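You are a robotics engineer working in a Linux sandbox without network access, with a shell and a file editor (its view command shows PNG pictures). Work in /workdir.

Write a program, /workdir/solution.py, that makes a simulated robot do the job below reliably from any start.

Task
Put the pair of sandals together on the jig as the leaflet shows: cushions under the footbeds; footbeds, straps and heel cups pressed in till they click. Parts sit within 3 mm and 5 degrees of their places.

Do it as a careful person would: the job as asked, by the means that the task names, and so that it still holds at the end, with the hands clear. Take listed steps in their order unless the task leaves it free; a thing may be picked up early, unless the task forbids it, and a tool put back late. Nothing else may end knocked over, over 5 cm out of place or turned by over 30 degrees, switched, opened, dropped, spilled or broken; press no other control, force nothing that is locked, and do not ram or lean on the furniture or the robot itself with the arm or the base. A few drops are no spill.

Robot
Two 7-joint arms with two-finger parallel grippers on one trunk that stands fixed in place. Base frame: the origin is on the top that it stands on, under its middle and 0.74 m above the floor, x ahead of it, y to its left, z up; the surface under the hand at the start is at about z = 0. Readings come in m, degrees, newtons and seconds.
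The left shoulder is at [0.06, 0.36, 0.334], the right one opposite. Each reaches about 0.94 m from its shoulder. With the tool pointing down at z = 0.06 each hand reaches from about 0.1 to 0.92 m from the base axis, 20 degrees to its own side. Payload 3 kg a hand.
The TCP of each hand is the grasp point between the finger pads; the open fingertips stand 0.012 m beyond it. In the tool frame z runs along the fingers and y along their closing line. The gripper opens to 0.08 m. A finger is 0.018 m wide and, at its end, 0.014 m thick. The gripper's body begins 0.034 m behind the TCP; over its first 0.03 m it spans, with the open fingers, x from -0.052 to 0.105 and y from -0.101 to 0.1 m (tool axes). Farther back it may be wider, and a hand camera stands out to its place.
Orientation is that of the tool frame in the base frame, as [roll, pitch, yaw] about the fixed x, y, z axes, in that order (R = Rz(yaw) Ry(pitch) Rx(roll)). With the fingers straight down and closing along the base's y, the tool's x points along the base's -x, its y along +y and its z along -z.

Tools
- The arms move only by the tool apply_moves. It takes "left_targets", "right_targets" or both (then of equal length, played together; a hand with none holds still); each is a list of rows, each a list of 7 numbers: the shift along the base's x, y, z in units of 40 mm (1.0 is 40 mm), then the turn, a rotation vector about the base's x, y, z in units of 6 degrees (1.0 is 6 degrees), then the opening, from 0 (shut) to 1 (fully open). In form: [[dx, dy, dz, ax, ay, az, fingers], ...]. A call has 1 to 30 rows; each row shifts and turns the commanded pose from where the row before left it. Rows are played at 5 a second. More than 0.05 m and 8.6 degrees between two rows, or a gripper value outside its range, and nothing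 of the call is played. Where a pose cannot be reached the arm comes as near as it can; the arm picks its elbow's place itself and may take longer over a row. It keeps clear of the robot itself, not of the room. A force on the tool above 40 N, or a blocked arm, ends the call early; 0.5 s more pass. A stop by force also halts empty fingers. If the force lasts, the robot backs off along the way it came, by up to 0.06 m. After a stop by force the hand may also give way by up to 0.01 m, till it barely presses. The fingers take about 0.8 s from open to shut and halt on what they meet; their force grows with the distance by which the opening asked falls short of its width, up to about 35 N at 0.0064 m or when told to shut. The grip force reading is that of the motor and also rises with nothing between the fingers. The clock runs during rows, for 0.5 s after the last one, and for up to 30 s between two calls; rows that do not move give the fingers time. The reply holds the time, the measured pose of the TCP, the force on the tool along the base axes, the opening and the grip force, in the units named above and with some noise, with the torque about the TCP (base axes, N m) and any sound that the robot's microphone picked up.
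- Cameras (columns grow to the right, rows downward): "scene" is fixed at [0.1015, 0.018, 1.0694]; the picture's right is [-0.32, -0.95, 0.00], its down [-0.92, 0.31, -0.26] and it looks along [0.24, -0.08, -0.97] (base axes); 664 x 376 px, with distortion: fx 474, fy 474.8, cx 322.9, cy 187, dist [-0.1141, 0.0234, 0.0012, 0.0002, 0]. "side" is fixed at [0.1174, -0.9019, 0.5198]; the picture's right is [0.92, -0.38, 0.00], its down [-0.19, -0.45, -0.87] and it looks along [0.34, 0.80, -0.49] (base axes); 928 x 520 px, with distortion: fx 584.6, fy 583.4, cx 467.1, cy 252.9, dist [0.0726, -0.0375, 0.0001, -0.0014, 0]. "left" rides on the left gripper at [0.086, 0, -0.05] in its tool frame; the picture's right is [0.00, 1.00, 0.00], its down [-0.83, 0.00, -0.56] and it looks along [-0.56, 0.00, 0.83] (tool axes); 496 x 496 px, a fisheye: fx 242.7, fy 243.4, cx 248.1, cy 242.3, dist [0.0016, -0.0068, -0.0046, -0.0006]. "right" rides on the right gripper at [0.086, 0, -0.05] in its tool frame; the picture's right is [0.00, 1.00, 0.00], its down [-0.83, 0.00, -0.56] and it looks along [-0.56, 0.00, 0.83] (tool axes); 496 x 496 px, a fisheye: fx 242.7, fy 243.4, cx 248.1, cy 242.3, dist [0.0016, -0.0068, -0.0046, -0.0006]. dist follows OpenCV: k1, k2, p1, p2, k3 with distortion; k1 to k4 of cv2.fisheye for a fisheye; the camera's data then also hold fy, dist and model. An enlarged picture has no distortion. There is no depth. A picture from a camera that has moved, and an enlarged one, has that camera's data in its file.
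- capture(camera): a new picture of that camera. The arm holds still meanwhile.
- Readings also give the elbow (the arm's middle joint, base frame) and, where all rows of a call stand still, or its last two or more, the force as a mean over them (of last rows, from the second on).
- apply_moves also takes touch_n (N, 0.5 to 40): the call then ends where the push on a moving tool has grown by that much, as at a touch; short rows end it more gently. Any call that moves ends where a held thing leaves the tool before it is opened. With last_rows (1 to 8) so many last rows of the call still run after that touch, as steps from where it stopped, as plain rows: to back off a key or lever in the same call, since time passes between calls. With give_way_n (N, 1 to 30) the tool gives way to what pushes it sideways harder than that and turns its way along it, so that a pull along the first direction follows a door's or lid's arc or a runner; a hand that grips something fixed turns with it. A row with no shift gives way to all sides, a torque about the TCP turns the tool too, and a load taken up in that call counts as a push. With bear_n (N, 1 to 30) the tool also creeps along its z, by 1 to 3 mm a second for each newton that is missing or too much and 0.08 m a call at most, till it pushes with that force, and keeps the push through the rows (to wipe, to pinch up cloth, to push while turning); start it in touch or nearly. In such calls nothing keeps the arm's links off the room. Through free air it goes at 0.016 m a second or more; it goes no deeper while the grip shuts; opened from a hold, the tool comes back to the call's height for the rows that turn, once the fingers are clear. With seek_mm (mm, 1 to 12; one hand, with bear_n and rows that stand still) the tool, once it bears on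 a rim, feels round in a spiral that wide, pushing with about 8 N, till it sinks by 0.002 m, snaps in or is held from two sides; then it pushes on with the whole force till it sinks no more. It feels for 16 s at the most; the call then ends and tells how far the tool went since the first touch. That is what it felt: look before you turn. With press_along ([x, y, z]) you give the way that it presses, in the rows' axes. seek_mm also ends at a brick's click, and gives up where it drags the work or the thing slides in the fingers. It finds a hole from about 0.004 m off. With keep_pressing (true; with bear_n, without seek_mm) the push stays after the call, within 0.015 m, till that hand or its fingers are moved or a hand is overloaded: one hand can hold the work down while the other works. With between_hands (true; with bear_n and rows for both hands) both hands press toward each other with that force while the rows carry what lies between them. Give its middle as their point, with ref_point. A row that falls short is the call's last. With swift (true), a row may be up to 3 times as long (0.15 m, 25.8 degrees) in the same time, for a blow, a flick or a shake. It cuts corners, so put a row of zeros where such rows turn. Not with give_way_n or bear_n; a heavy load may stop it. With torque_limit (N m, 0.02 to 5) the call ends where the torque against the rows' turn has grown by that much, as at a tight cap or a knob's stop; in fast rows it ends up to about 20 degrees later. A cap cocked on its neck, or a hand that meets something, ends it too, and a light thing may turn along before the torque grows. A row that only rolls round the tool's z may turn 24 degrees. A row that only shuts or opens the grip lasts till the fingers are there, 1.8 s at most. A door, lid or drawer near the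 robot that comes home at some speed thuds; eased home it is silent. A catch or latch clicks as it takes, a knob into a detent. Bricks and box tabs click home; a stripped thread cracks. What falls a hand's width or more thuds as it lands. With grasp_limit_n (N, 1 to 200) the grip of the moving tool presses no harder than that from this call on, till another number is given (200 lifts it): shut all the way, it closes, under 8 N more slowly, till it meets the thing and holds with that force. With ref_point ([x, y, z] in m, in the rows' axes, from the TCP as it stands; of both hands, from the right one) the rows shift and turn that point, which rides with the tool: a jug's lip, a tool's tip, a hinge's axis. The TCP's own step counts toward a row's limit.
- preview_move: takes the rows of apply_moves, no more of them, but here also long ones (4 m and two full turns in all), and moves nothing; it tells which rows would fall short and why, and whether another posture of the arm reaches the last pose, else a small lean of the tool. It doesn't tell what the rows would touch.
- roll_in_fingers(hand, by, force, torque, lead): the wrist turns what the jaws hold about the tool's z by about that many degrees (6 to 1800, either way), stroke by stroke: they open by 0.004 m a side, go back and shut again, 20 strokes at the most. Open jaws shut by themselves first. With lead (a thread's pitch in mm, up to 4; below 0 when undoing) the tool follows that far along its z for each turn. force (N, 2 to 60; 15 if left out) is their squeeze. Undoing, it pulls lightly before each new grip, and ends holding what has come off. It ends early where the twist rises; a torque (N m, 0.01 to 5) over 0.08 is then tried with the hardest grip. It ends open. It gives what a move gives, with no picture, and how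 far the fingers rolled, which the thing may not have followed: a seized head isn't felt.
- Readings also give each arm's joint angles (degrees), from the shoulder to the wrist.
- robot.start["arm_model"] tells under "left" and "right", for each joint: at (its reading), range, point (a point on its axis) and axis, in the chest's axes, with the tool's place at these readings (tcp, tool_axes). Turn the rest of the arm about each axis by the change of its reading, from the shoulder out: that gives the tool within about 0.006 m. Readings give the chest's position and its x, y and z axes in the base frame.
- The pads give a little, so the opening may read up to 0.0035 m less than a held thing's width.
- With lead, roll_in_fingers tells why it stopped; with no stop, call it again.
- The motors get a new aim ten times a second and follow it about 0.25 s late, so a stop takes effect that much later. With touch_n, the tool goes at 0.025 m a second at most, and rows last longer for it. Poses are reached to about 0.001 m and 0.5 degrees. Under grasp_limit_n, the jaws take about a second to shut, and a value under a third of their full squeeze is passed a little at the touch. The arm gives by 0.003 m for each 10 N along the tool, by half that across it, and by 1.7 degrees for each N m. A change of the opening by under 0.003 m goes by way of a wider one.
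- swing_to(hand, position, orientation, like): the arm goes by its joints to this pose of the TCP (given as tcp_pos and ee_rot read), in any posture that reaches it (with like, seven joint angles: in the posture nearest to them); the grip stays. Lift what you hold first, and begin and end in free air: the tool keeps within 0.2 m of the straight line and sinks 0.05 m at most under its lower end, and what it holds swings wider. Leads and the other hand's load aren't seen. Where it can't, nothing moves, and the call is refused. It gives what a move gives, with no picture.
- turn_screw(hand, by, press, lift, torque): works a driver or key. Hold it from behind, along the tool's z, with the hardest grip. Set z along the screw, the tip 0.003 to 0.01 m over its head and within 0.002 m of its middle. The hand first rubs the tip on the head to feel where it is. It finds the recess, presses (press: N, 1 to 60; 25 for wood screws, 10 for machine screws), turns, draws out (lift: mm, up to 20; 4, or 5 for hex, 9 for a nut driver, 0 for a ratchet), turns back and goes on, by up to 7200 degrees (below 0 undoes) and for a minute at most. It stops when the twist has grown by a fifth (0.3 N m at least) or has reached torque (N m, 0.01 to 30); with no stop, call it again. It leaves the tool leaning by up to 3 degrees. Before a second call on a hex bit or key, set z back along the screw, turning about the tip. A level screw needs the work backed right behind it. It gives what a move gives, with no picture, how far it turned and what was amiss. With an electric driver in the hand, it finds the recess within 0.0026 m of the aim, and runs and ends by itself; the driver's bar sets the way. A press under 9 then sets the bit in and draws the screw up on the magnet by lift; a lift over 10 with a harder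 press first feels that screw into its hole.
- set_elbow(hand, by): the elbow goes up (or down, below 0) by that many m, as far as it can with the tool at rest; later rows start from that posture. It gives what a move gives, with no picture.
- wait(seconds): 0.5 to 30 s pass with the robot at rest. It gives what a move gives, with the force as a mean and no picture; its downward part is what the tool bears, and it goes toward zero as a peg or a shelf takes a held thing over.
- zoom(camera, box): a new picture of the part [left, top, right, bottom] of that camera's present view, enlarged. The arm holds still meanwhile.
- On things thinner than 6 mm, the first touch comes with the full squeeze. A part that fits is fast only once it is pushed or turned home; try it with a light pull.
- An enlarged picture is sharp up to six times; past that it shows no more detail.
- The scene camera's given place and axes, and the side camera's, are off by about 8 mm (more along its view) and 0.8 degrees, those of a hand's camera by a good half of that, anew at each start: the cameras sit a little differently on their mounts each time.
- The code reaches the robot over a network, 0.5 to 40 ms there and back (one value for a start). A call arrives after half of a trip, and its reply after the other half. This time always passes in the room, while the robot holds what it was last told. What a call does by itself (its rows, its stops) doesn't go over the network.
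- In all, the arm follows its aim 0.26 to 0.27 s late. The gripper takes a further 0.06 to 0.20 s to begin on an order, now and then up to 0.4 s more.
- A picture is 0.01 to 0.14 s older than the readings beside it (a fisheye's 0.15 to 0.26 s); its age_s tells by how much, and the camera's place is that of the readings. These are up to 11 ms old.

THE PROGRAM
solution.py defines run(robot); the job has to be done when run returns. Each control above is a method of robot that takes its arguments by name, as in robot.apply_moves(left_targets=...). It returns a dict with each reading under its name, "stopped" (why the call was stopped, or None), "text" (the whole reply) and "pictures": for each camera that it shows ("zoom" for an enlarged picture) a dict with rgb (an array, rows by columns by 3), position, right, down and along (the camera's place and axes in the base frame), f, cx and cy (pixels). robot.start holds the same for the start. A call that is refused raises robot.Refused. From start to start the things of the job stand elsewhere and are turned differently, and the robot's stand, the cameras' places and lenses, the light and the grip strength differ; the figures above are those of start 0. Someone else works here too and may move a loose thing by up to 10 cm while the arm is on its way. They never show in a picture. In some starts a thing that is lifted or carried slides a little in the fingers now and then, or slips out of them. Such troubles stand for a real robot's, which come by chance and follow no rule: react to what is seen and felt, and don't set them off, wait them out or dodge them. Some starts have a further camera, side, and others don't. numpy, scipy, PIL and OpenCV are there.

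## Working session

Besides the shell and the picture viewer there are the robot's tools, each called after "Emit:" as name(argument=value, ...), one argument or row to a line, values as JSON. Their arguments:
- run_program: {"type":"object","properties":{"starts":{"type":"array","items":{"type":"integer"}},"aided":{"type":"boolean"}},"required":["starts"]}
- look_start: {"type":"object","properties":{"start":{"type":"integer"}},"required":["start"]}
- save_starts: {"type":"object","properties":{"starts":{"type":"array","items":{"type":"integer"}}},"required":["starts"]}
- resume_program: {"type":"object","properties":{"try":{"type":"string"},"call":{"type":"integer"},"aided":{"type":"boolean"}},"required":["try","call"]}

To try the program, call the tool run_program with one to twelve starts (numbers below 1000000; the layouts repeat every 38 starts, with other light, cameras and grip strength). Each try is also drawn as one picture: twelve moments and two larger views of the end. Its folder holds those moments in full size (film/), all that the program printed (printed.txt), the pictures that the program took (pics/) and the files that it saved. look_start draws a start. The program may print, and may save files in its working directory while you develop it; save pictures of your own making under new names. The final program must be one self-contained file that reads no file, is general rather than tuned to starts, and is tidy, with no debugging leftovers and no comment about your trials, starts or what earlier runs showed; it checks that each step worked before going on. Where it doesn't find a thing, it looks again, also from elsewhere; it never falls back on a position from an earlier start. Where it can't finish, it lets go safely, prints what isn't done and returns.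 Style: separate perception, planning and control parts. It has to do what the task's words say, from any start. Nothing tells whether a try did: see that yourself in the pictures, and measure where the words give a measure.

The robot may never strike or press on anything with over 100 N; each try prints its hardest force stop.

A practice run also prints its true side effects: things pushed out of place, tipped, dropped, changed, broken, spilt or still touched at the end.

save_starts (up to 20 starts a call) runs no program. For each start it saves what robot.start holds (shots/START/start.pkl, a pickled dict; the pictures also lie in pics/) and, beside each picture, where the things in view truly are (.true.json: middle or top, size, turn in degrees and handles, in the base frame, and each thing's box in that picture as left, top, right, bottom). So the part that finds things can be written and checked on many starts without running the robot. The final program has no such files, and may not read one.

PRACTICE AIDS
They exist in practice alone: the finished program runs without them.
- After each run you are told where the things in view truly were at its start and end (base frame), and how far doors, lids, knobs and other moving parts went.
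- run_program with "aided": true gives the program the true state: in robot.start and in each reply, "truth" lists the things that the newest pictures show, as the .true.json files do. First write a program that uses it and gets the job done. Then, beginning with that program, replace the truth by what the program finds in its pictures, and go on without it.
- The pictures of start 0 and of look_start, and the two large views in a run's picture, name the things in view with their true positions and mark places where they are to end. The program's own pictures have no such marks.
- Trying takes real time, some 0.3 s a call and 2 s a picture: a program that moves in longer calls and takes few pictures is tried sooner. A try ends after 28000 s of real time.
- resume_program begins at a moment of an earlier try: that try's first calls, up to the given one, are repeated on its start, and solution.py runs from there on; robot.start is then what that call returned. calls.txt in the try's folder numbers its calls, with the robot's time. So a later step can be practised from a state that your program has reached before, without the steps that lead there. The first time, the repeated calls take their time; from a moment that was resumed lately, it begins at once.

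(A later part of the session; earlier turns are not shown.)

View /workdir/runs/032_start7/film.png

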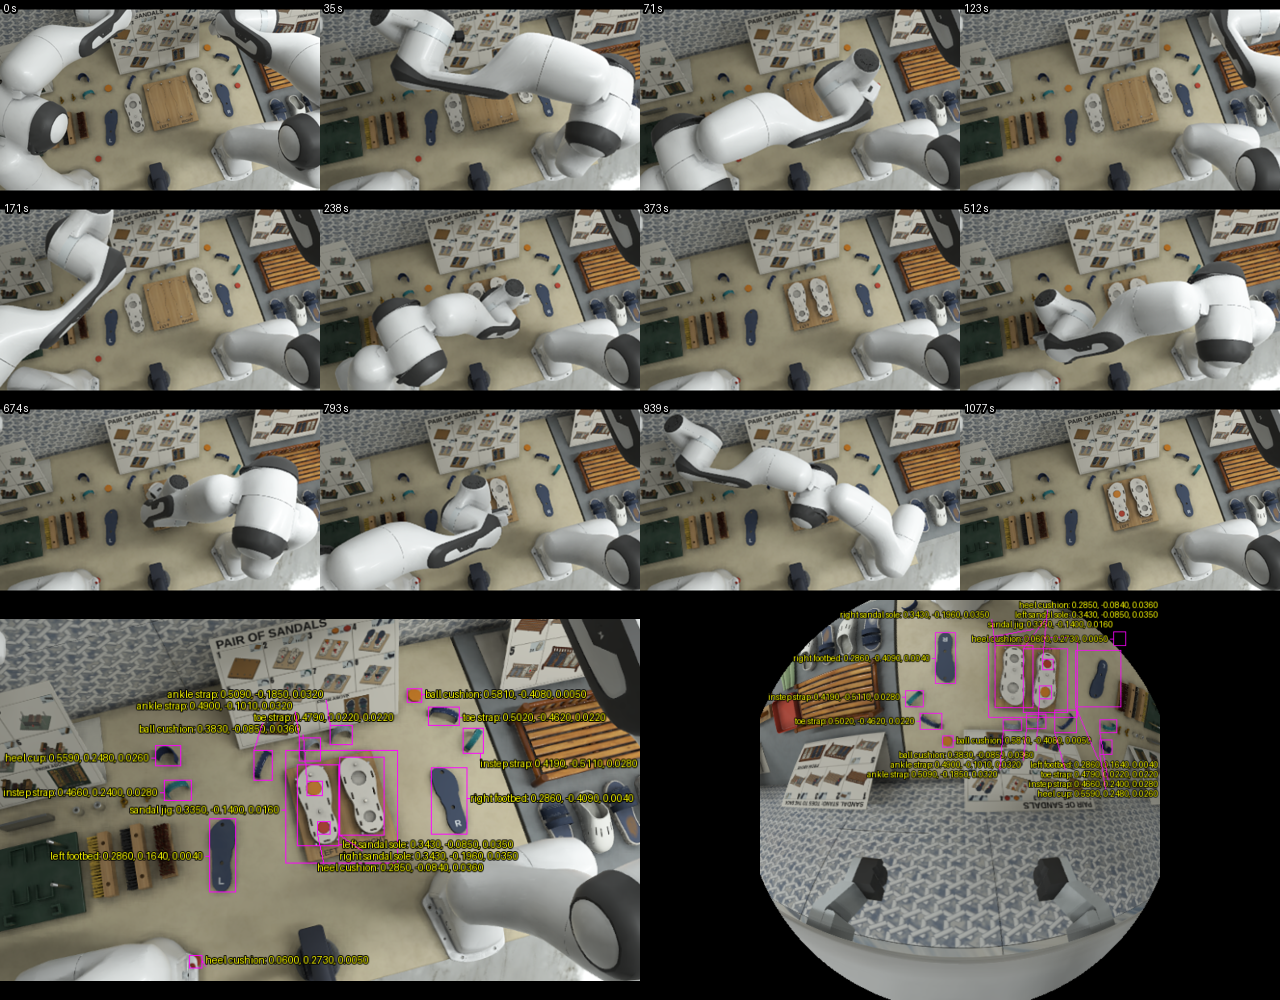

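```bash
cd /workdir/runs; awk '$1>662' 032_start27/dev.txt | grep "heard\|bear_n\|'touch_n': 5\|SETB" | cut -c1-190 | head -24; echo; grep -B16 -A1 "doesn't go into" 032_start37/dev.txt | cut -c1-200|tail -5;  grep -n "heard\|bear_n" 032_start37/dev.txt | tail -12| cut -c1-200; echo; grep -B6 "sit right" 032_start31/dev.txt | cut -c1-200; grep -c "heard: pop" 0[23]*/dev.txt | grep -v ":0"; cat 0[23]*/dev.txt | grep -o "heard: [^']*" | sort | uniq -c
```

```text
  677.8     apply 11x [  0.4   0.2 -18.2] f0 {'touch_n': 5} [0.3518, -0.0453, 0.0671] F [0.4, 0.0, -0.4] op 0.0544 row 8 (right hand): TOUCH ['heard: snap'] 
  679.9     apply 8x [0. 0. 0.] f0 {'bear_n': 14} [0.3521, -0.0452, 0.0666] F [-2.7, -2.2, 14.4] op 0.0544   
  684.8 SETBACK in insert : the instep strap can't be made out in the fingers [  -2.   21.   39.  128.   14.   69. -149.]
  700.4 SETBACK in set_down : the instep strap isn't where it was [ -10.   12.   18.  142.    4.   68. -173.]
  764.1     apply 11x [  0.3   0.  -17.7] f0 {'touch_n': 5} [0.3438, -0.0464, 0.06] F [0.2, 0.2, -0.6] op 0.0548 row 10 (left hand): TOUCH  
  766.3     apply 8x [0. 0. 0.] f0 {'bear_n': 14} [0.3438, -0.0464, 0.0591] F [-4.2, 4.4, 12.4] op 0.0548   
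  767.2     apply 2x [-1.1  0.9 16.1] f0  [0.3429, -0.0438, 0.0705] F [0.0, -0.9, 0.4] op 0.0548  ['heard: pop'] 
  771.9     apply 11x [ -0.3   0.2 -16.9] f0 {'touch_n': 5} [0.3434, -0.0458, 0.0595] F [0.1, 0.8, -1.1] op 0.0548 row 11 (left hand): TOUCH ['heard: snap'] 
  774.1     apply 8x [0. 0. 0.] f0 {'bear_n': 18} [0.3437, -0.0461, 0.0592] F [-4.6, 5.4, 14.9] op 0.0548   
  781.7     apply 11x [  0.2  -0.1 -16.7] f0 {'touch_n': 5} [0.3434, -0.0449, 0.0594] F [0.3, -1.8, -0.1] op 0.0548 row 10 (left hand): TOUCH  
  783.9     apply 8x [0. 0. 0.] f0 {'bear_n': 22} [0.3436, -0.045, 0.0591] F [-2.7, 3.2, 21.7] op 0.0548   
  785.0 SETBACK in insert : it doesn't go into its place [  45.   14.   10.  138.   -3.   29. -124.]
  810.9 SETBACK in pick : the instep strap isn't where it was [64. 45.  3. 87. -3. 48. 64.]
  873.5     apply 1x [0.8 1.3 0. ] f0  [0.3437, -0.0459, 0.0748] F [0.2, 0.4, -0.2] op 0.0553  ['heard: pop'] 
  877.5     apply 11x [ -0.1  -0.2 -16.6] f0 {'touch_n': 5} [0.3442, -0.0463, 0.0734] F [0.4, 0.0, -0.6] op 0.0553 row 3 (left hand): TOUCH  
  885.9     apply 11x [ -0.6  -0.5 -17.1] f0 {'touch_n': 5} [0.3438, -0.047, 0.073] F [0.0, -0.2, -0.6] op 0.0551 row 3 (left hand): TOUCH  
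  894.2     apply 11x [ -0.4  -0.3 -17. ] f0 {'touch_n': 5} [0.345, -0.0457, 0.0727] F [-0.5, 0.4, -0.9] op 0.0551 row 3 (left hand): TOUCH  
  898.0     apply 11x [  0.4   0.1 -17.5] f0 {'touch_n': 5} [0.344, -0.0455, 0.0725] F [-0.5, 0.4, -0.6] op 0.0551 row 3 (left hand): TOUCH  
  902.6     apply 11x [  0.3   0.3 -17.9] f0 {'touch_n': 5} [0.3439, -0.047, 0.0745] F [0.6, 0.2, -0.8] op 0.0551 row 3 (left hand): TOUCH  
  908.5     apply 11x [ -0.4  -0.1 -18. ] f0 {'touch_n': 5} [0.3426, -0.0468, 0.069] F [0.1, 0.1, 0.4] op 0.0551 row 5 (left hand): TOUCH  
  917.6     apply 11x [ -0.4   0.4 -18. ] f0 {'touch_n': 5} [0.3454, -0.0451, 0.0681] F [0.1, -0.3, 1.0] op 0.0551 row 7 (left hand): TOUCH ['heard: snap'] 
  922.2     apply 11x [  0.1  -0.2 -17.5] f0 {'touch_n': 5} [0.3434, -0.0466, 0.0675] F [0.8, 0.8, 1.2] op 0.0551 row 7 (left hand): TOUCH  
  931.1     apply 11x [  0.3  -0.4 -17.8] f0 {'touch_n': 5} [0.3463, -0.0472, 0.0683] F [-0.4, -0.2, -0.6] op 0.0551 row 6 (left hand): TOUCH  
  932.2 SETBACK in insert : it doesn't go into its place [ 56.  15.  -3. 132.  12.  42.  43.]

  833.5     apply 1x [ 1.  -0.6 -0.2] f0  [0.273, -0.3452, 0.0805] F [-0.2, -0.4, 0.0] op 0.0514   
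  834.2     apply 11x [ -0.2  -0.1 -17.5] f0 {'touch_n': 5} [0.2729, -0.3452, 0.0805] F [-0.7, 0.1, -0.9] op 0.0514 row 1 (right hand): the arm was blocked (arm near the robot's body)  
  835.4     apply 3x [ 0.   0.  58.9] f0  [0.2722, -0.3456, 0.1391] F [0.7, 1.1, -0.9] op 0.0514   
  835.4 SETBACK in insert : it doesn't go into its place [ -74.  -19.   64.  163. -143.  -30.  -42.]
  835.4 set_down 
180:  340.7     apply 6x [  0.    0.  139.5] f0  [0.5952, -0.54, 0.158] F [-0.3, -1.4, 0.2] op 0.0  ['heard: thud'] 
275:  476.7     apply 8x [  0.   -0.1 -13.1] f0 {'touch_n': 5} [0.3232, -0.2329, 0.0543] F [0.0, -0.2, 0.3] op 0.0423 row 8 (left hand): TOUCH ['heard: snap'] 
300:  507.9     apply 8x [  0.3  -0.2 -13.9] f0 {'touch_n': 5} [0.3218, -0.3465, 0.0571] F [0.8, -0.7, 1.9] op 0.0416 row 7 (right hand): TOUCH ['heard: snap'] 
329:  549.1     apply 11x [  0.2   0.1 -17. ] f0 {'touch_n': 5} [0.3857, -0.234, 0.0736] F [-0.4, -0.7, 0.8] op 0.0154 row 11 (left hand): TOUCH ['heard: snap'] 
354:  580.7     apply 11x [  0.4   0.2 -17.8] f0 {'touch_n': 5} [0.3864, -0.3462, 0.0571] F [0.7, -0.3, 0.4] op 0.0696 row 10 (right hand): TOUCH ['heard: snap'] 
384:  616.8     apply 11x [  0.3   0.4 -17. ] f0 {'touch_n': 5} [0.3438, -0.2339, 0.0638] F [-0.1, -0.1, 0.7] op 0.0545 row 11 (left hand): TOUCH ['heard: snap'] 
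410:  651.1     apply 11x [  0.4   0.2 -17.1] f0 {'touch_n': 5} [0.344, -0.3459, 0.0594] F [-1.1, 0.0, 0.1] op 0.0549 row 10 (right hand): TOUCH ['heard: snap'] 
439:  688.8     apply 11x [ -0.3  -0.3 -17.9] f0 {'touch_n': 5} [0.304, -0.2339, 0.0894] F [-0.4, -0.2, -0.2] op 0.0428 row 11 (left hand): TOUCH ['heard: snap'] 
464:  718.2     apply 11x [ -0.   -0.3 -17.3] f0 {'touch_n': 5} [0.3045, -0.3461, 0.0884] F [-0.1, -0.4, 0.6] op 0.0435 row 11 (left hand): TOUCH ['heard: snap'] 
494:  756.3     apply 11x [  0.3  -0.2 -17.4] f0 {'touch_n': 5} [0.274, -0.2344, 0.0657] F [0.2, 0.2, 1.4] op 0.0514 row 11 (left hand): TOUCH ['heard: snap'] 
617:  884.4     apply 11x [  0.    0.4 -16.8] f0 {'touch_n': 5} [0.2749, -0.3448, 0.067] F [1.2, -0.3, 1.1] op 0.0512 row 11 (right hand): TOUCH ['heard: snap'] 

  625.0     apply 1x [-0.2  0.4 -2.2] f0  [0.3845, -0.245, 0.0723] F [0.4, -0.1, -0.5] op 0.0698   
  625.8     apply 1x [-0.1 -0.7 -0.7] f0  [0.3847, -0.2462, 0.071] F [-0.2, 0.3, -0.6] op 0.0698   
  626.5     apply 1x [-0.3  0.5  0.6] f0  [0.3845, -0.2453, 0.0721] F [-1.9, -0.4, -0.7] op 0.0698   
  629.1     apply 11x [ -0.1  -0.4 -18. ] f0 {'touch_n': 5} [0.384, -0.2464, 0.0584] F [0.3, 0.3, 0.8] op 0.0698 row 10 (right hand): TOUCH ['heard: snap'] 
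  630.0     apply 1x [0. 0. 0.] f80  [0.383, -0.2459, 0.0584] F [0.5, 0.6, 0.0] op 0.0801  ['heard: pop'] 
  632.1     apply 3x [ 0.   0.  57.4] f80  [0.3811, -0.2449, 0.1163] F [-0.1, 1.0, -0.7] op 0.0801   
  632.1 SETBACK in insert : it doesn't sit right [-10.  -3.  29. 158.  10.  38.  11.]
031_start21/dev.txt:1
032_start27/dev.txt:5
032_start31/dev.txt:1
      7 heard: pop
    219 heard: snap
     17 heard: thud
```

```bash
cd /workdir/runs; awk '($1>674 && $1<701)||($1>762 && $1<800)||($1>868 && $1<876)' 032_start27/dev.txt | grep -v "apply 1x" | cut -c1-175; awk '$1>632 && $1<656' 032_start31/dev.txt | cut -c1-175
```

```text
  677.8     apply 11x [  0.4   0.2 -18.2] f0 {'touch_n': 5} [0.3518, -0.0453, 0.0671] F [0.4, 0.0, -0.4] op 0.0544 row 8 (right hand): TOUCH ['heard: snap'] 
  679.9     apply 8x [0. 0. 0.] f0 {'bear_n': 14} [0.3521, -0.0452, 0.0666] F [-2.7, -2.2, 14.4] op 0.0544   
  681.0     apply 2x [ 0.2 -0.3 15.8] f0  [0.3513, -0.046, 0.0785] F [0.0, 0.3, -1.8] op 0.0544   
  682.1   #107 measure_load*37 instep strap e0.29 c0.06 s0.88 d [ 31.9  -0.5   3.7  -0.6 -52.5  -1. ] TRUE-err [ 9.2 -0.  -6.8] yaw -1.5 tilt 52.4/0 
  684.8     apply 3x [ 0.   0.  65.2] f0  [0.3508, -0.0465, 0.1433] F [0.4, 0.9, -1.4] op 0.0544   
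  684.8 SETBACK in insert : the instep strap can't be made out in the fingers [  -2.   21.   39.  128.   14.   69. -149.]
  684.8 set_down 
  685.8   #108 measure_load*31 instep strap e0.22 c0.06 s0.97 d [ 11.7   1.8  -3.5   1.8 -17.9   0.6] TRUE-err [ 3.2  0.5 -4.9] yaw -0.1 tilt 17.9/0 
  689.1     swing   [0.3695, -0.2908, 0.1122] F [0.2, 0.4, -1.5] op 0.0544   [  -9.   11.   18.  142.    4.   68. -173.]
  690.1   #109 measure_load*36 instep strap e0.24 c0.06 s0.99 d [ 34.4  -0.    8.8   0.1 -56.5  -0.7] TRUE-err [11.2 -0.3 -3.9] yaw -1.3 tilt 56.5/0 
  697.1     apply 26x [ -0.    0.3 -77.9] f0 {'touch_n': 4} [0.3705, -0.2889, 0.0457] F [0.6, 0.5, 0.8] op 0.0544 row 25 (right hand): TOUCH  
  699.4     apply 3x [ 0.  0. 67.] f65  [0.3709, -0.2881, 0.1122] F [1.2, -0.4, -0.1] op 0.0647   
  700.4   #110 track instep strap e0.29 c0.08 s1.00 d [-7.1  0.1  0.3  0.   0.  -2.8] TRUE-err [-8.1 -1.  -9. ] yaw -2.8 tilt 0.0/0 
  700.4 SETBACK in set_down : the instep strap isn't where it was [ -10.   12.   18.  142.    4.   68. -173.]
  700.4 search_near [ 0.36 -0.29  0.  ] ['instep strap']
  764.1     apply 11x [  0.3   0.  -17.7] f0 {'touch_n': 5} [0.3438, -0.0464, 0.06] F [0.2, 0.2, -0.6] op 0.0548 row 10 (left hand): TOUCH  
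  766.3     apply 8x [0. 0. 0.] f0 {'bear_n': 14} [0.3438, -0.0464, 0.0591] F [-4.2, 4.4, 12.4] op 0.0548   
  767.2     apply 2x [-1.1  0.9 16.1] f0  [0.3429, -0.0438, 0.0705] F [0.0, -0.9, 0.4] op 0.0548  ['heard: pop'] 
  768.3   #119 measure_load instep strap e0.74 c0.81 s0.90 d [ 0.1 -0.2  0.2  0.  -0.2 -0.1] TRUE-err [-0.6 -0.1 -0.1] yaw -0.2 tilt 0.3/1 
  768.3   #120 track right sole e0.36 c0.44 s0.44 d [ 0.6 -0.8  0.1  0.  -0.  -0.6] TRUE-err [ 0.  -2.2 -9.2] yaw -0.6 tilt 0.0/1 
  771.9     apply 11x [ -0.3   0.2 -16.9] f0 {'touch_n': 5} [0.3434, -0.0458, 0.0595] F [0.1, 0.8, -1.1] op 0.0548 row 11 (left hand): TOUCH ['heard: snap'] 
  774.1     apply 8x [0. 0. 0.] f0 {'bear_n': 18} [0.3437, -0.0461, 0.0592] F [-4.6, 5.4, 14.9] op 0.0548   
  775.0     apply 2x [-1.   0.8 15.9] f0  [0.3429, -0.0455, 0.0691] F [-0.2, -0.5, -1.0] op 0.0548   
  776.0   #121 measure_load instep strap e0.71 c0.78 s0.92 d [ 0.2  0.1  0.2 -0.  -0.2  0.2] TRUE-err [-0.2  0.4  0. ] yaw 0.4 tilt 0.3/1 
  776.0   #122 track right sole e0.43 c0.42 s0.44 d [ 1.6 -0.6  0.1 -0.  -0.  -0.3] TRUE-err [  1.   -1.  -10.2] yaw -0.3 tilt 0.0/1 
  781.7     apply 11x [  0.2  -0.1 -16.7] f0 {'touch_n': 5} [0.3434, -0.0449, 0.0594] F [0.3, -1.8, -0.1] op 0.0548 row 10 (left hand): TOUCH  
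  783.9     apply 8x [0. 0. 0.] f0 {'bear_n': 22} [0.3436, -0.045, 0.0591] F [-2.7, 3.2, 21.7] op 0.0548   
  785.0     apply 3x [ 0.   0.  66.4] f0  [0.343, -0.0452, 0.1161] F [-0.1, -0.2, -2.0] op 0.0548   
  785.0 SETBACK in insert : it doesn't go into its place [  45.   14.   10.  138.   -3.   29. -124.]
  785.0 set_down 
  786.0   #123 measure_load instep strap e0.62 c0.79 s0.92 d [-0.   0.   0.1 -0.1 -0.2 -0.1] TRUE-err [-0.2 -0.1  0. ] yaw 0.3 tilt 0.5/1 
  787.6     swing   [0.3768, -0.0948, 0.1361] F [0.8, 0.0, -1.0] op 0.0548   [  45.   18.   10.  126.   -4.   36. -123.]
  789.6     swing   [0.3603, -0.2902, 0.0936] F [0.0, -0.7, -0.9] op 0.0548   [  63.   47.    3.   84.   -2.   50. -114.]
  790.6   #124 measure_load instep strap e0.63 c0.80 s0.92 d [ 0.  -0.   0.1 -0.  -0.1  0. ] TRUE-err [ 0.2 -0.1 -0.1] yaw 0.2 tilt 0.1/1 
  793.5     apply 11x [ -0.2   0.  -53.1] f0 {'touch_n': 6} [0.3601, -0.2901, 0.0406] F [-0.6, 0.1, -0.9] op 0.0548   
  794.6     apply 5x [  0.2   0.  -13.6] f0 {'touch_n': 4} [0.3602, -0.2903, 0.039] F [-0.7, -0.6, -1.3] op 0.0548 row 3 (left hand): TOUCH  
  796.7     apply 3x [ 0.   0.  55.1] f70  [0.3615, -0.2901, 0.0949] F [1.1, 0.1, 0.2] op 0.0702   
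  797.7   #125 track instep strap e0.51 c0.82 s1.00 d [-8.8  1.3  0.8  0.   0.  -2.4] TRUE-err [-8.8  1.2 -8.5] yaw -2.4 tilt 0.0/0 
  797.7 pick left instep strap at [ 0.35 -0.29  0.03] lean 0 hold [ 0.  0. 25.] w56 tilt 0 cost 4.5 lift 0.064
  870.7     apply 10x [  0.5   1.  -46.8] f0 {'touch_n': 6} [0.344, -0.0448, 0.0784] F [0.6, 0.8, -1.0] op 0.0553   
  871.7   #134 measure_load instep strap e0.66 c0.87 s0.95 d [-0.2 -0.1  0.1 -0.1  0.2 -0.1] TRUE-err [-0.6  0.3  0.1] yaw -1.1 tilt 0.4/4 
  871.7   #135 track right sole e0.19 c0.21 s0.54 d [ 1.   0.2  0.1  0.  -0.  -0. ] TRUE-err [  0.    0.2 -17.1] yaw 178.7 tilt 0.0/4 
  632.1     apply 3x [ 0.   0.  57.4] f80  [0.3811, -0.2449, 0.1163] F [-0.1, 1.0, -0.7] op 0.0801   
  632.1 SETBACK in insert : it doesn't sit right [-10.  -3.  29. 158.  10.  38.  11.]
  632.1 pick left toe strap at [ 0.38 -0.25  0.05] lean 0 hold [ 0.  0. 24.] w71 tilt 0 cost 3.6 lift 0.055
  635.1     swing   [0.4389, -0.3597, 0.6276] F [-0.8, -0.6, 0.0] op 0.0801   [  0. -25.   0. 100.   0. 105.  -0.]
  638.7     swing   [0.5186, -0.1213, 0.2692] F [-0.9, -0.4, -0.9] op 0.08   [ 44.  24.   3.  96.  -1.  61. -88.]
  640.1     swing   [0.3844, -0.2452, 0.1124] F [0.0, -0.4, 0.8] op 0.08   [  60.   40.    2.   94.   -2.   46. -118.]
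  641.1   #96 track toe strap e0.88 c0.81 s1.00 d [-1.4  0.2 -1.5  0.   0.  -0.3] TRUE-err [-0.2  0.5 -1.6] yaw -0.4 tilt 0.1/0 
  642.0     apply 1x [-1.7 -0.5 -1.3] f80  [0.3823, -0.2456, 0.1112] F [0.7, -0.1, -1.0] op 0.08   
  644.0     apply 7x [  0.5   0.1 -34.8] f80 {'touch_n': 6} [0.3835, -0.2461, 0.0756] F [0.6, -0.3, 1.1] op 0.08   
  645.0   #97 track toe strap e0.84 c0.88 s1.00 d [-0.3 -0.1  0.3 -0.   0.  -0.3] TRUE-err [-0.5  0.5 -1.2] yaw -0.6 tilt 0.1/0 
  646.4     apply 4x [ -1.    0.6 -19.1] f80 {'touch_n': 6} [0.3823, -0.2455, 0.057] F [-0.1, -0.2, -0.6] op 0.08   
  648.0     apply 1x [0. 0. 0.] f0  [0.3821, -0.2455, 0.0569] F [0.5, -0.2, 0.4] op 0.07   
  649.3     apply 3x [ 0.   0.  54.3] f0  [0.3824, -0.2453, 0.1122] F [-0.3, -0.5, -1.1] op 0.07   
  650.3   #98 measure_load toe strap e0.81 c0.92 s0.92 d [ 0.6 -0.2  0.3 -0.2 -0.2 -0. ] TRUE-err [-0.6 -0.4 -0.9] yaw -0.6 tilt 0.3/0 
  650.3 insert 
  655.5     swing   [0.3854, -0.2454, 0.1145] F [-0.4, 0.7, 0.1] op 0.07   [61. 39.  0. 94. -0. 46. 62.]
```

```bash
cd /workdir/dev; ls; wc -l src/*; cat src/80_job.py
```

```text
ba.py
build.sh
cal0.pkl
cal18.pkl
collect.py
data.py
drops.py
ed.py
exp1.py
exp2.py
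exp3.py
geo.py
grasplog.py
hooks.py
jit.py
jit2.py
kin0.py
lib0.py
load.py
mont.py
outl.pkl
outl.py
plotlay.py
refit.py
resid.py
rp.py
sf.py
smap.py
src
src_026
src_027
src_031
t1.py
t2.py
t_plan.py
t_search.py
t_search2.py
t_stereo.py
t_stuck.py
truth.py
viewlog.py
why.py
   151 src/00_base.py
   411 src/10_parts.py
   115 src/20_view.py
    84 src/22_fit.py
   132 src/24_search.py
    59 src/26_stereo.py
   242 src/40_kin.py
   298 src/45_plan.py
   219 src/60_control.py
   254 src/70_scout.py
   208 src/80_job.py
  2173 total
class Impasse(Setback):
    """Nothing is left to try."""


class Job:
    """Goes through the leaflet's steps, checking each and trying again where one goes wrong."""
    TRIES = 14
    PECKS = ((0, 0), (0.7, 0), (-0.7, 0), (0, 0.7), (0, -0.7), (1.5, 0), (-1.5, 0), (2.3, 0), (-2.3, 0))

    def __init__(self, robot):
        self.scene = Scene()
        self.mover = Mover(robot, self.scene)
        self.scout = Scout(self.mover, self.scene)
        self.done, self.tried, self.clicks = [], [], 0

    def work(self):
        self.mover.take_turn(HANDS[1])
        self.mover.park()
        self.scout.get_bearings()
        for kind, side in STEPS:
            self.step(kind, side)
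            self.done.append((kind, side))

    @property
    def new_clicks(self):
        return self.mover.body.heard("snap") - self.mover.body.heard("pop") - self.clicks

    def step(self, kind, side):
        self.clicks += self.new_clicks
        for_later = sorted(self.scene.loose(kind), key=lambda part: side * part.middle[1])[1:]
        for _ in range(self.TRIES):
            try:
                if self.mover.load:
                    self.set_down()
                self.scout.find_lost()
                if self.mount(kind, self.scene.base_for(kind, side), for_later):
                    return
            except Impasse:
                raise
            except Setback as setback:
                print(f"{kind.name}: {setback}")
        raise Impasse(f"the {kind.name} couldn't be put in")

    def mount(self, kind, base, for_later):
        """Brings a part into its seat, or else a step nearer to that; tells whether it sits."""
        if self.scene.lacking(kind):
            self.scout.survey([kind])
        seat = seat_on(base, kind)
        for part in self.scene.loose(kind):
            if is_at(part, seat) and (self.new_clicks > 0 or not kind.clicks):
                part.base = base
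                return True
        for part in sorted(self.scene.loose(kind), key=lambda part: len(history(part, self.tried)) + 2.5 * (part in for_later)):
            planner = self.mover.planner(part)
            if transfer := planner.to_seat(part, seat, self.tried):
                self.pick(transfer)
                self.insert(base, transfer.goal)
                return True
            if transfer := planner.relay(part, self.tried) or planner.clearance(part, self.tried):
                self.pick(transfer)
                self.set_down(carry(transfer.goal, transfer.part.kind.shape.middle) * (1, 1, 0))
                self.tried.pop()
                return False
        raise Impasse(f"no {kind.name} was found that a hand can take")

    def pick(self, transfer):
        mover, part, hold = self.mover, transfer.part, transfer.hold
        grasp = inverse(part.pose) @ transfer.pick.tool
        self.tried.append(transfer)
        mover.take_turn(transfer.hand)
        arm = mover.arm
        mover.go(transfer.pick.postures, transfer.pick.costs)
        arm.grip(transfer.pick.opening)
        self.look_at(part, 5 * MM)
        self.scout.glance(arm.view(), part.middle)
        room = mover.planner(part).room(part.pose @ grasp, part, hold, leeway=0.7 * MM)
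        if room is None:
            raise Setback("there is no room for the hand")
        arm.grip(room[0])
        arm.settle(raised(part.pose @ grasp, transfer.pick.lift), 1.5 * MM)
        with mover.descent():
            arm.sink(raised(part.pose @ grasp, 20 * MM))
            self.look_at(part, 3 * MM)
            arm.sink(part.pose @ grasp)
            arm.settle(part.pose @ grasp, 0.7 * MM)
            arm.grip(0)
            if not -4.5 * MM < arm.opening - hold.width * MM < 6 * MM:
                arm.grip(room[0])
                self.scene.lose(part)
                raise Setback(f"the {part.kind.name} isn't between the fingers as it should be")
            in_hand = in_fingers(part.pose @ grasp, part, hold)
            in_hand[[0, 2], 3] = (inverse(arm.tool) @ part.pose)[[0, 2], 3]
            mover.load, mover.body.let_slip = Load(part, hold, in_hand), False
        self.look_at_load()

    def look_at(self, part, reach):
        if not self.scout.track(part, reach=reach):
            self.scene.lose(part)
            raise Setback(f"the {part.kind.name} isn't where it was")

    def look_at_load(self):
        if not self.scout.measure_load():
            raise Setback(f"the {self.mover.load.part.kind.name} can't be made out in the fingers")

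    def insert(self, base, goal):
        """Carries the held part to its seat on a base, puts it in and checks that it sits."""
        mover, arm, (part, hold, in_hand) = self.mover, self.mover.arm, self.mover.load
        on_base, kind = inverse(base.pose) @ goal, part.kind
        above = Thing(kind, raised(goal, 2 * MM))
        stop = mover.planner(part).stop(arm.hand, above.pose @ inverse(in_hand), above, hold, leeway=MM)
        if stop is None:
            raise Setback("as it sits in the fingers it can't be put in")
        mover.go(stop.postures, stop.costs)
        self.look_at_load()
        self.scout.track(base, play(2, 2, 0.5, 0, 0, 1.5), 3 * MM)
        arm.settle(raised(base.pose @ on_base, stop.lift) @ inverse(mover.load.pose), 2 * MM)
        with mover.descent():
            self.feel_in(base, on_base)
            self.let_go(stop.opening)
            part.pose = raised(base.pose @ on_base, -kind.drop * MM)
            near = arm.view(part)
        if not (self.new_clicks > 0 if kind.clicks else self.scout.sits(part, [arm.view(part), near])):
            raise Setback("it doesn't sit right")
        part.base = base

    def feel_in(self, base, on_base):
        """Lowers the held part into its seat, a little to another side each time that it meets the rim instead."""
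        mover, arm, kind = self.mover, self.mover.arm, self.mover.load.part.kind
        rim, presses = (kind.lead - kind.drop) * MM, 0

        def tool_at(height):
            return raised(base.pose @ on_base, height) @ inverse(mover.load.pose)

        for ahead, aside in self.PECKS:
            arm.sink(tool_at(rim + 5 * MM))
            self.look_at_load()
            self.scout.track(base, play(0.7, 0.7, 0.3, 0, 0, 0.4), 1.5 * MM)
            offset = frame(MM * (aside * arm.tool[:3, 1] + ahead * np.cross(Z, arm.tool[:3, 1])))
            arm.settle(offset @ tool_at(rim + 2 * MM), 0.55 * MM)
            arm.plunge(offset @ tool_at(rim - 2 * MM), rim + 2 * MM, 5)
            height = arm.tool[2, 3] - tool_at(0)[2, 3]
            tips = carry(arm.tool, finger_skin(arm.opening))[:, 2].min() - base.pose[2, 3] - SOLE_TOP * MM
            if kind.drop and tips < 0.7 * MM:
                return arm.move(raised(arm.tool, 1.4 * MM - tips))
            if not kind.clicks and height < (-MM if kind.drop else 2 * MM):
                return None
            if kind.clicks and height < 2 * MM and self.new_clicks <= 0:
                arm.bear_down(14 + 4 * presses, 8)
                presses += 1
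            if self.new_clicks > 0:
                return None
            mover.check_load()
            if presses == 3:
                break
        raise Setback("it doesn't go into its place")

    def let_go(self, opening):
        self.mover.load = None
        self.mover.arm.grip(opening)

    def set_down(self, *spots):
        """Lays the held part on a free place of the table, at one of the given spots if that can be."""
        mover, arm = self.mover, self.mover.arm
        seen = self.scout.measure_load()
        part, hold, in_hand = mover.load
        planner = mover.planner(part)
        berth = planner.berth(arm.hand, part.kind, hold, in_hand, [*spots, *planner.free_spots], arm.posture[None])
        if berth is None:
            return self.lower_here()
        mover.go(berth.stop.postures, berth.stop.costs)
        seen &= self.scout.measure_load()
        with mover.descent():
            if seen and is_at(part, arm.tool @ in_hand):
                arm.sink(raised(berth.stop.tool, 12 * MM))
            arm.move(raised(berth.stop.tool, -2 * MM), 3 * MM, touch_n=4)
            self.let_go(berth.stop.opening)
            part.pose = berth.rest
        return self.look_at(part, 7 * MM)

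    def lower_here(self):
        """Lowers the held part straight down till it touches something, and lets go."""
        arm, part = self.mover.arm, self.mover.load.part
        with self.mover.descent():
            arm.move(raised(arm.tool, -arm.tool[2, 3]), 5 * MM, touch_n=3)
            part.pose = arm.tool @ self.mover.load.pose
            self.scene.lose(part)
            self.let_go(arm.opening + 12 * MM)

    def wind_up(self):
        """Lets go of what is still held, takes the hand clear and tells what isn't done."""
        for way_out in (self.set_down, self.lower_here):
            if self.mover.load:
                with suppress(Setback):
                    way_out()
        with suppress(Setback):
            self.mover.park()
        names = {side: name for name, side in SIDES.items()}
        left_over = [f"{kind.name} of the {names[side]} sandal" for kind, side in STEPS[len(self.done):]]
        print("Not put in: " + ", ".join(left_over) if left_over else "Both sandals are together.")


def run(robot):
    job = Job(robot)
    try:
        job.work()
    except Setback as setback:
        print(f"Giving up: {setback}")
    job.wind_up()
```

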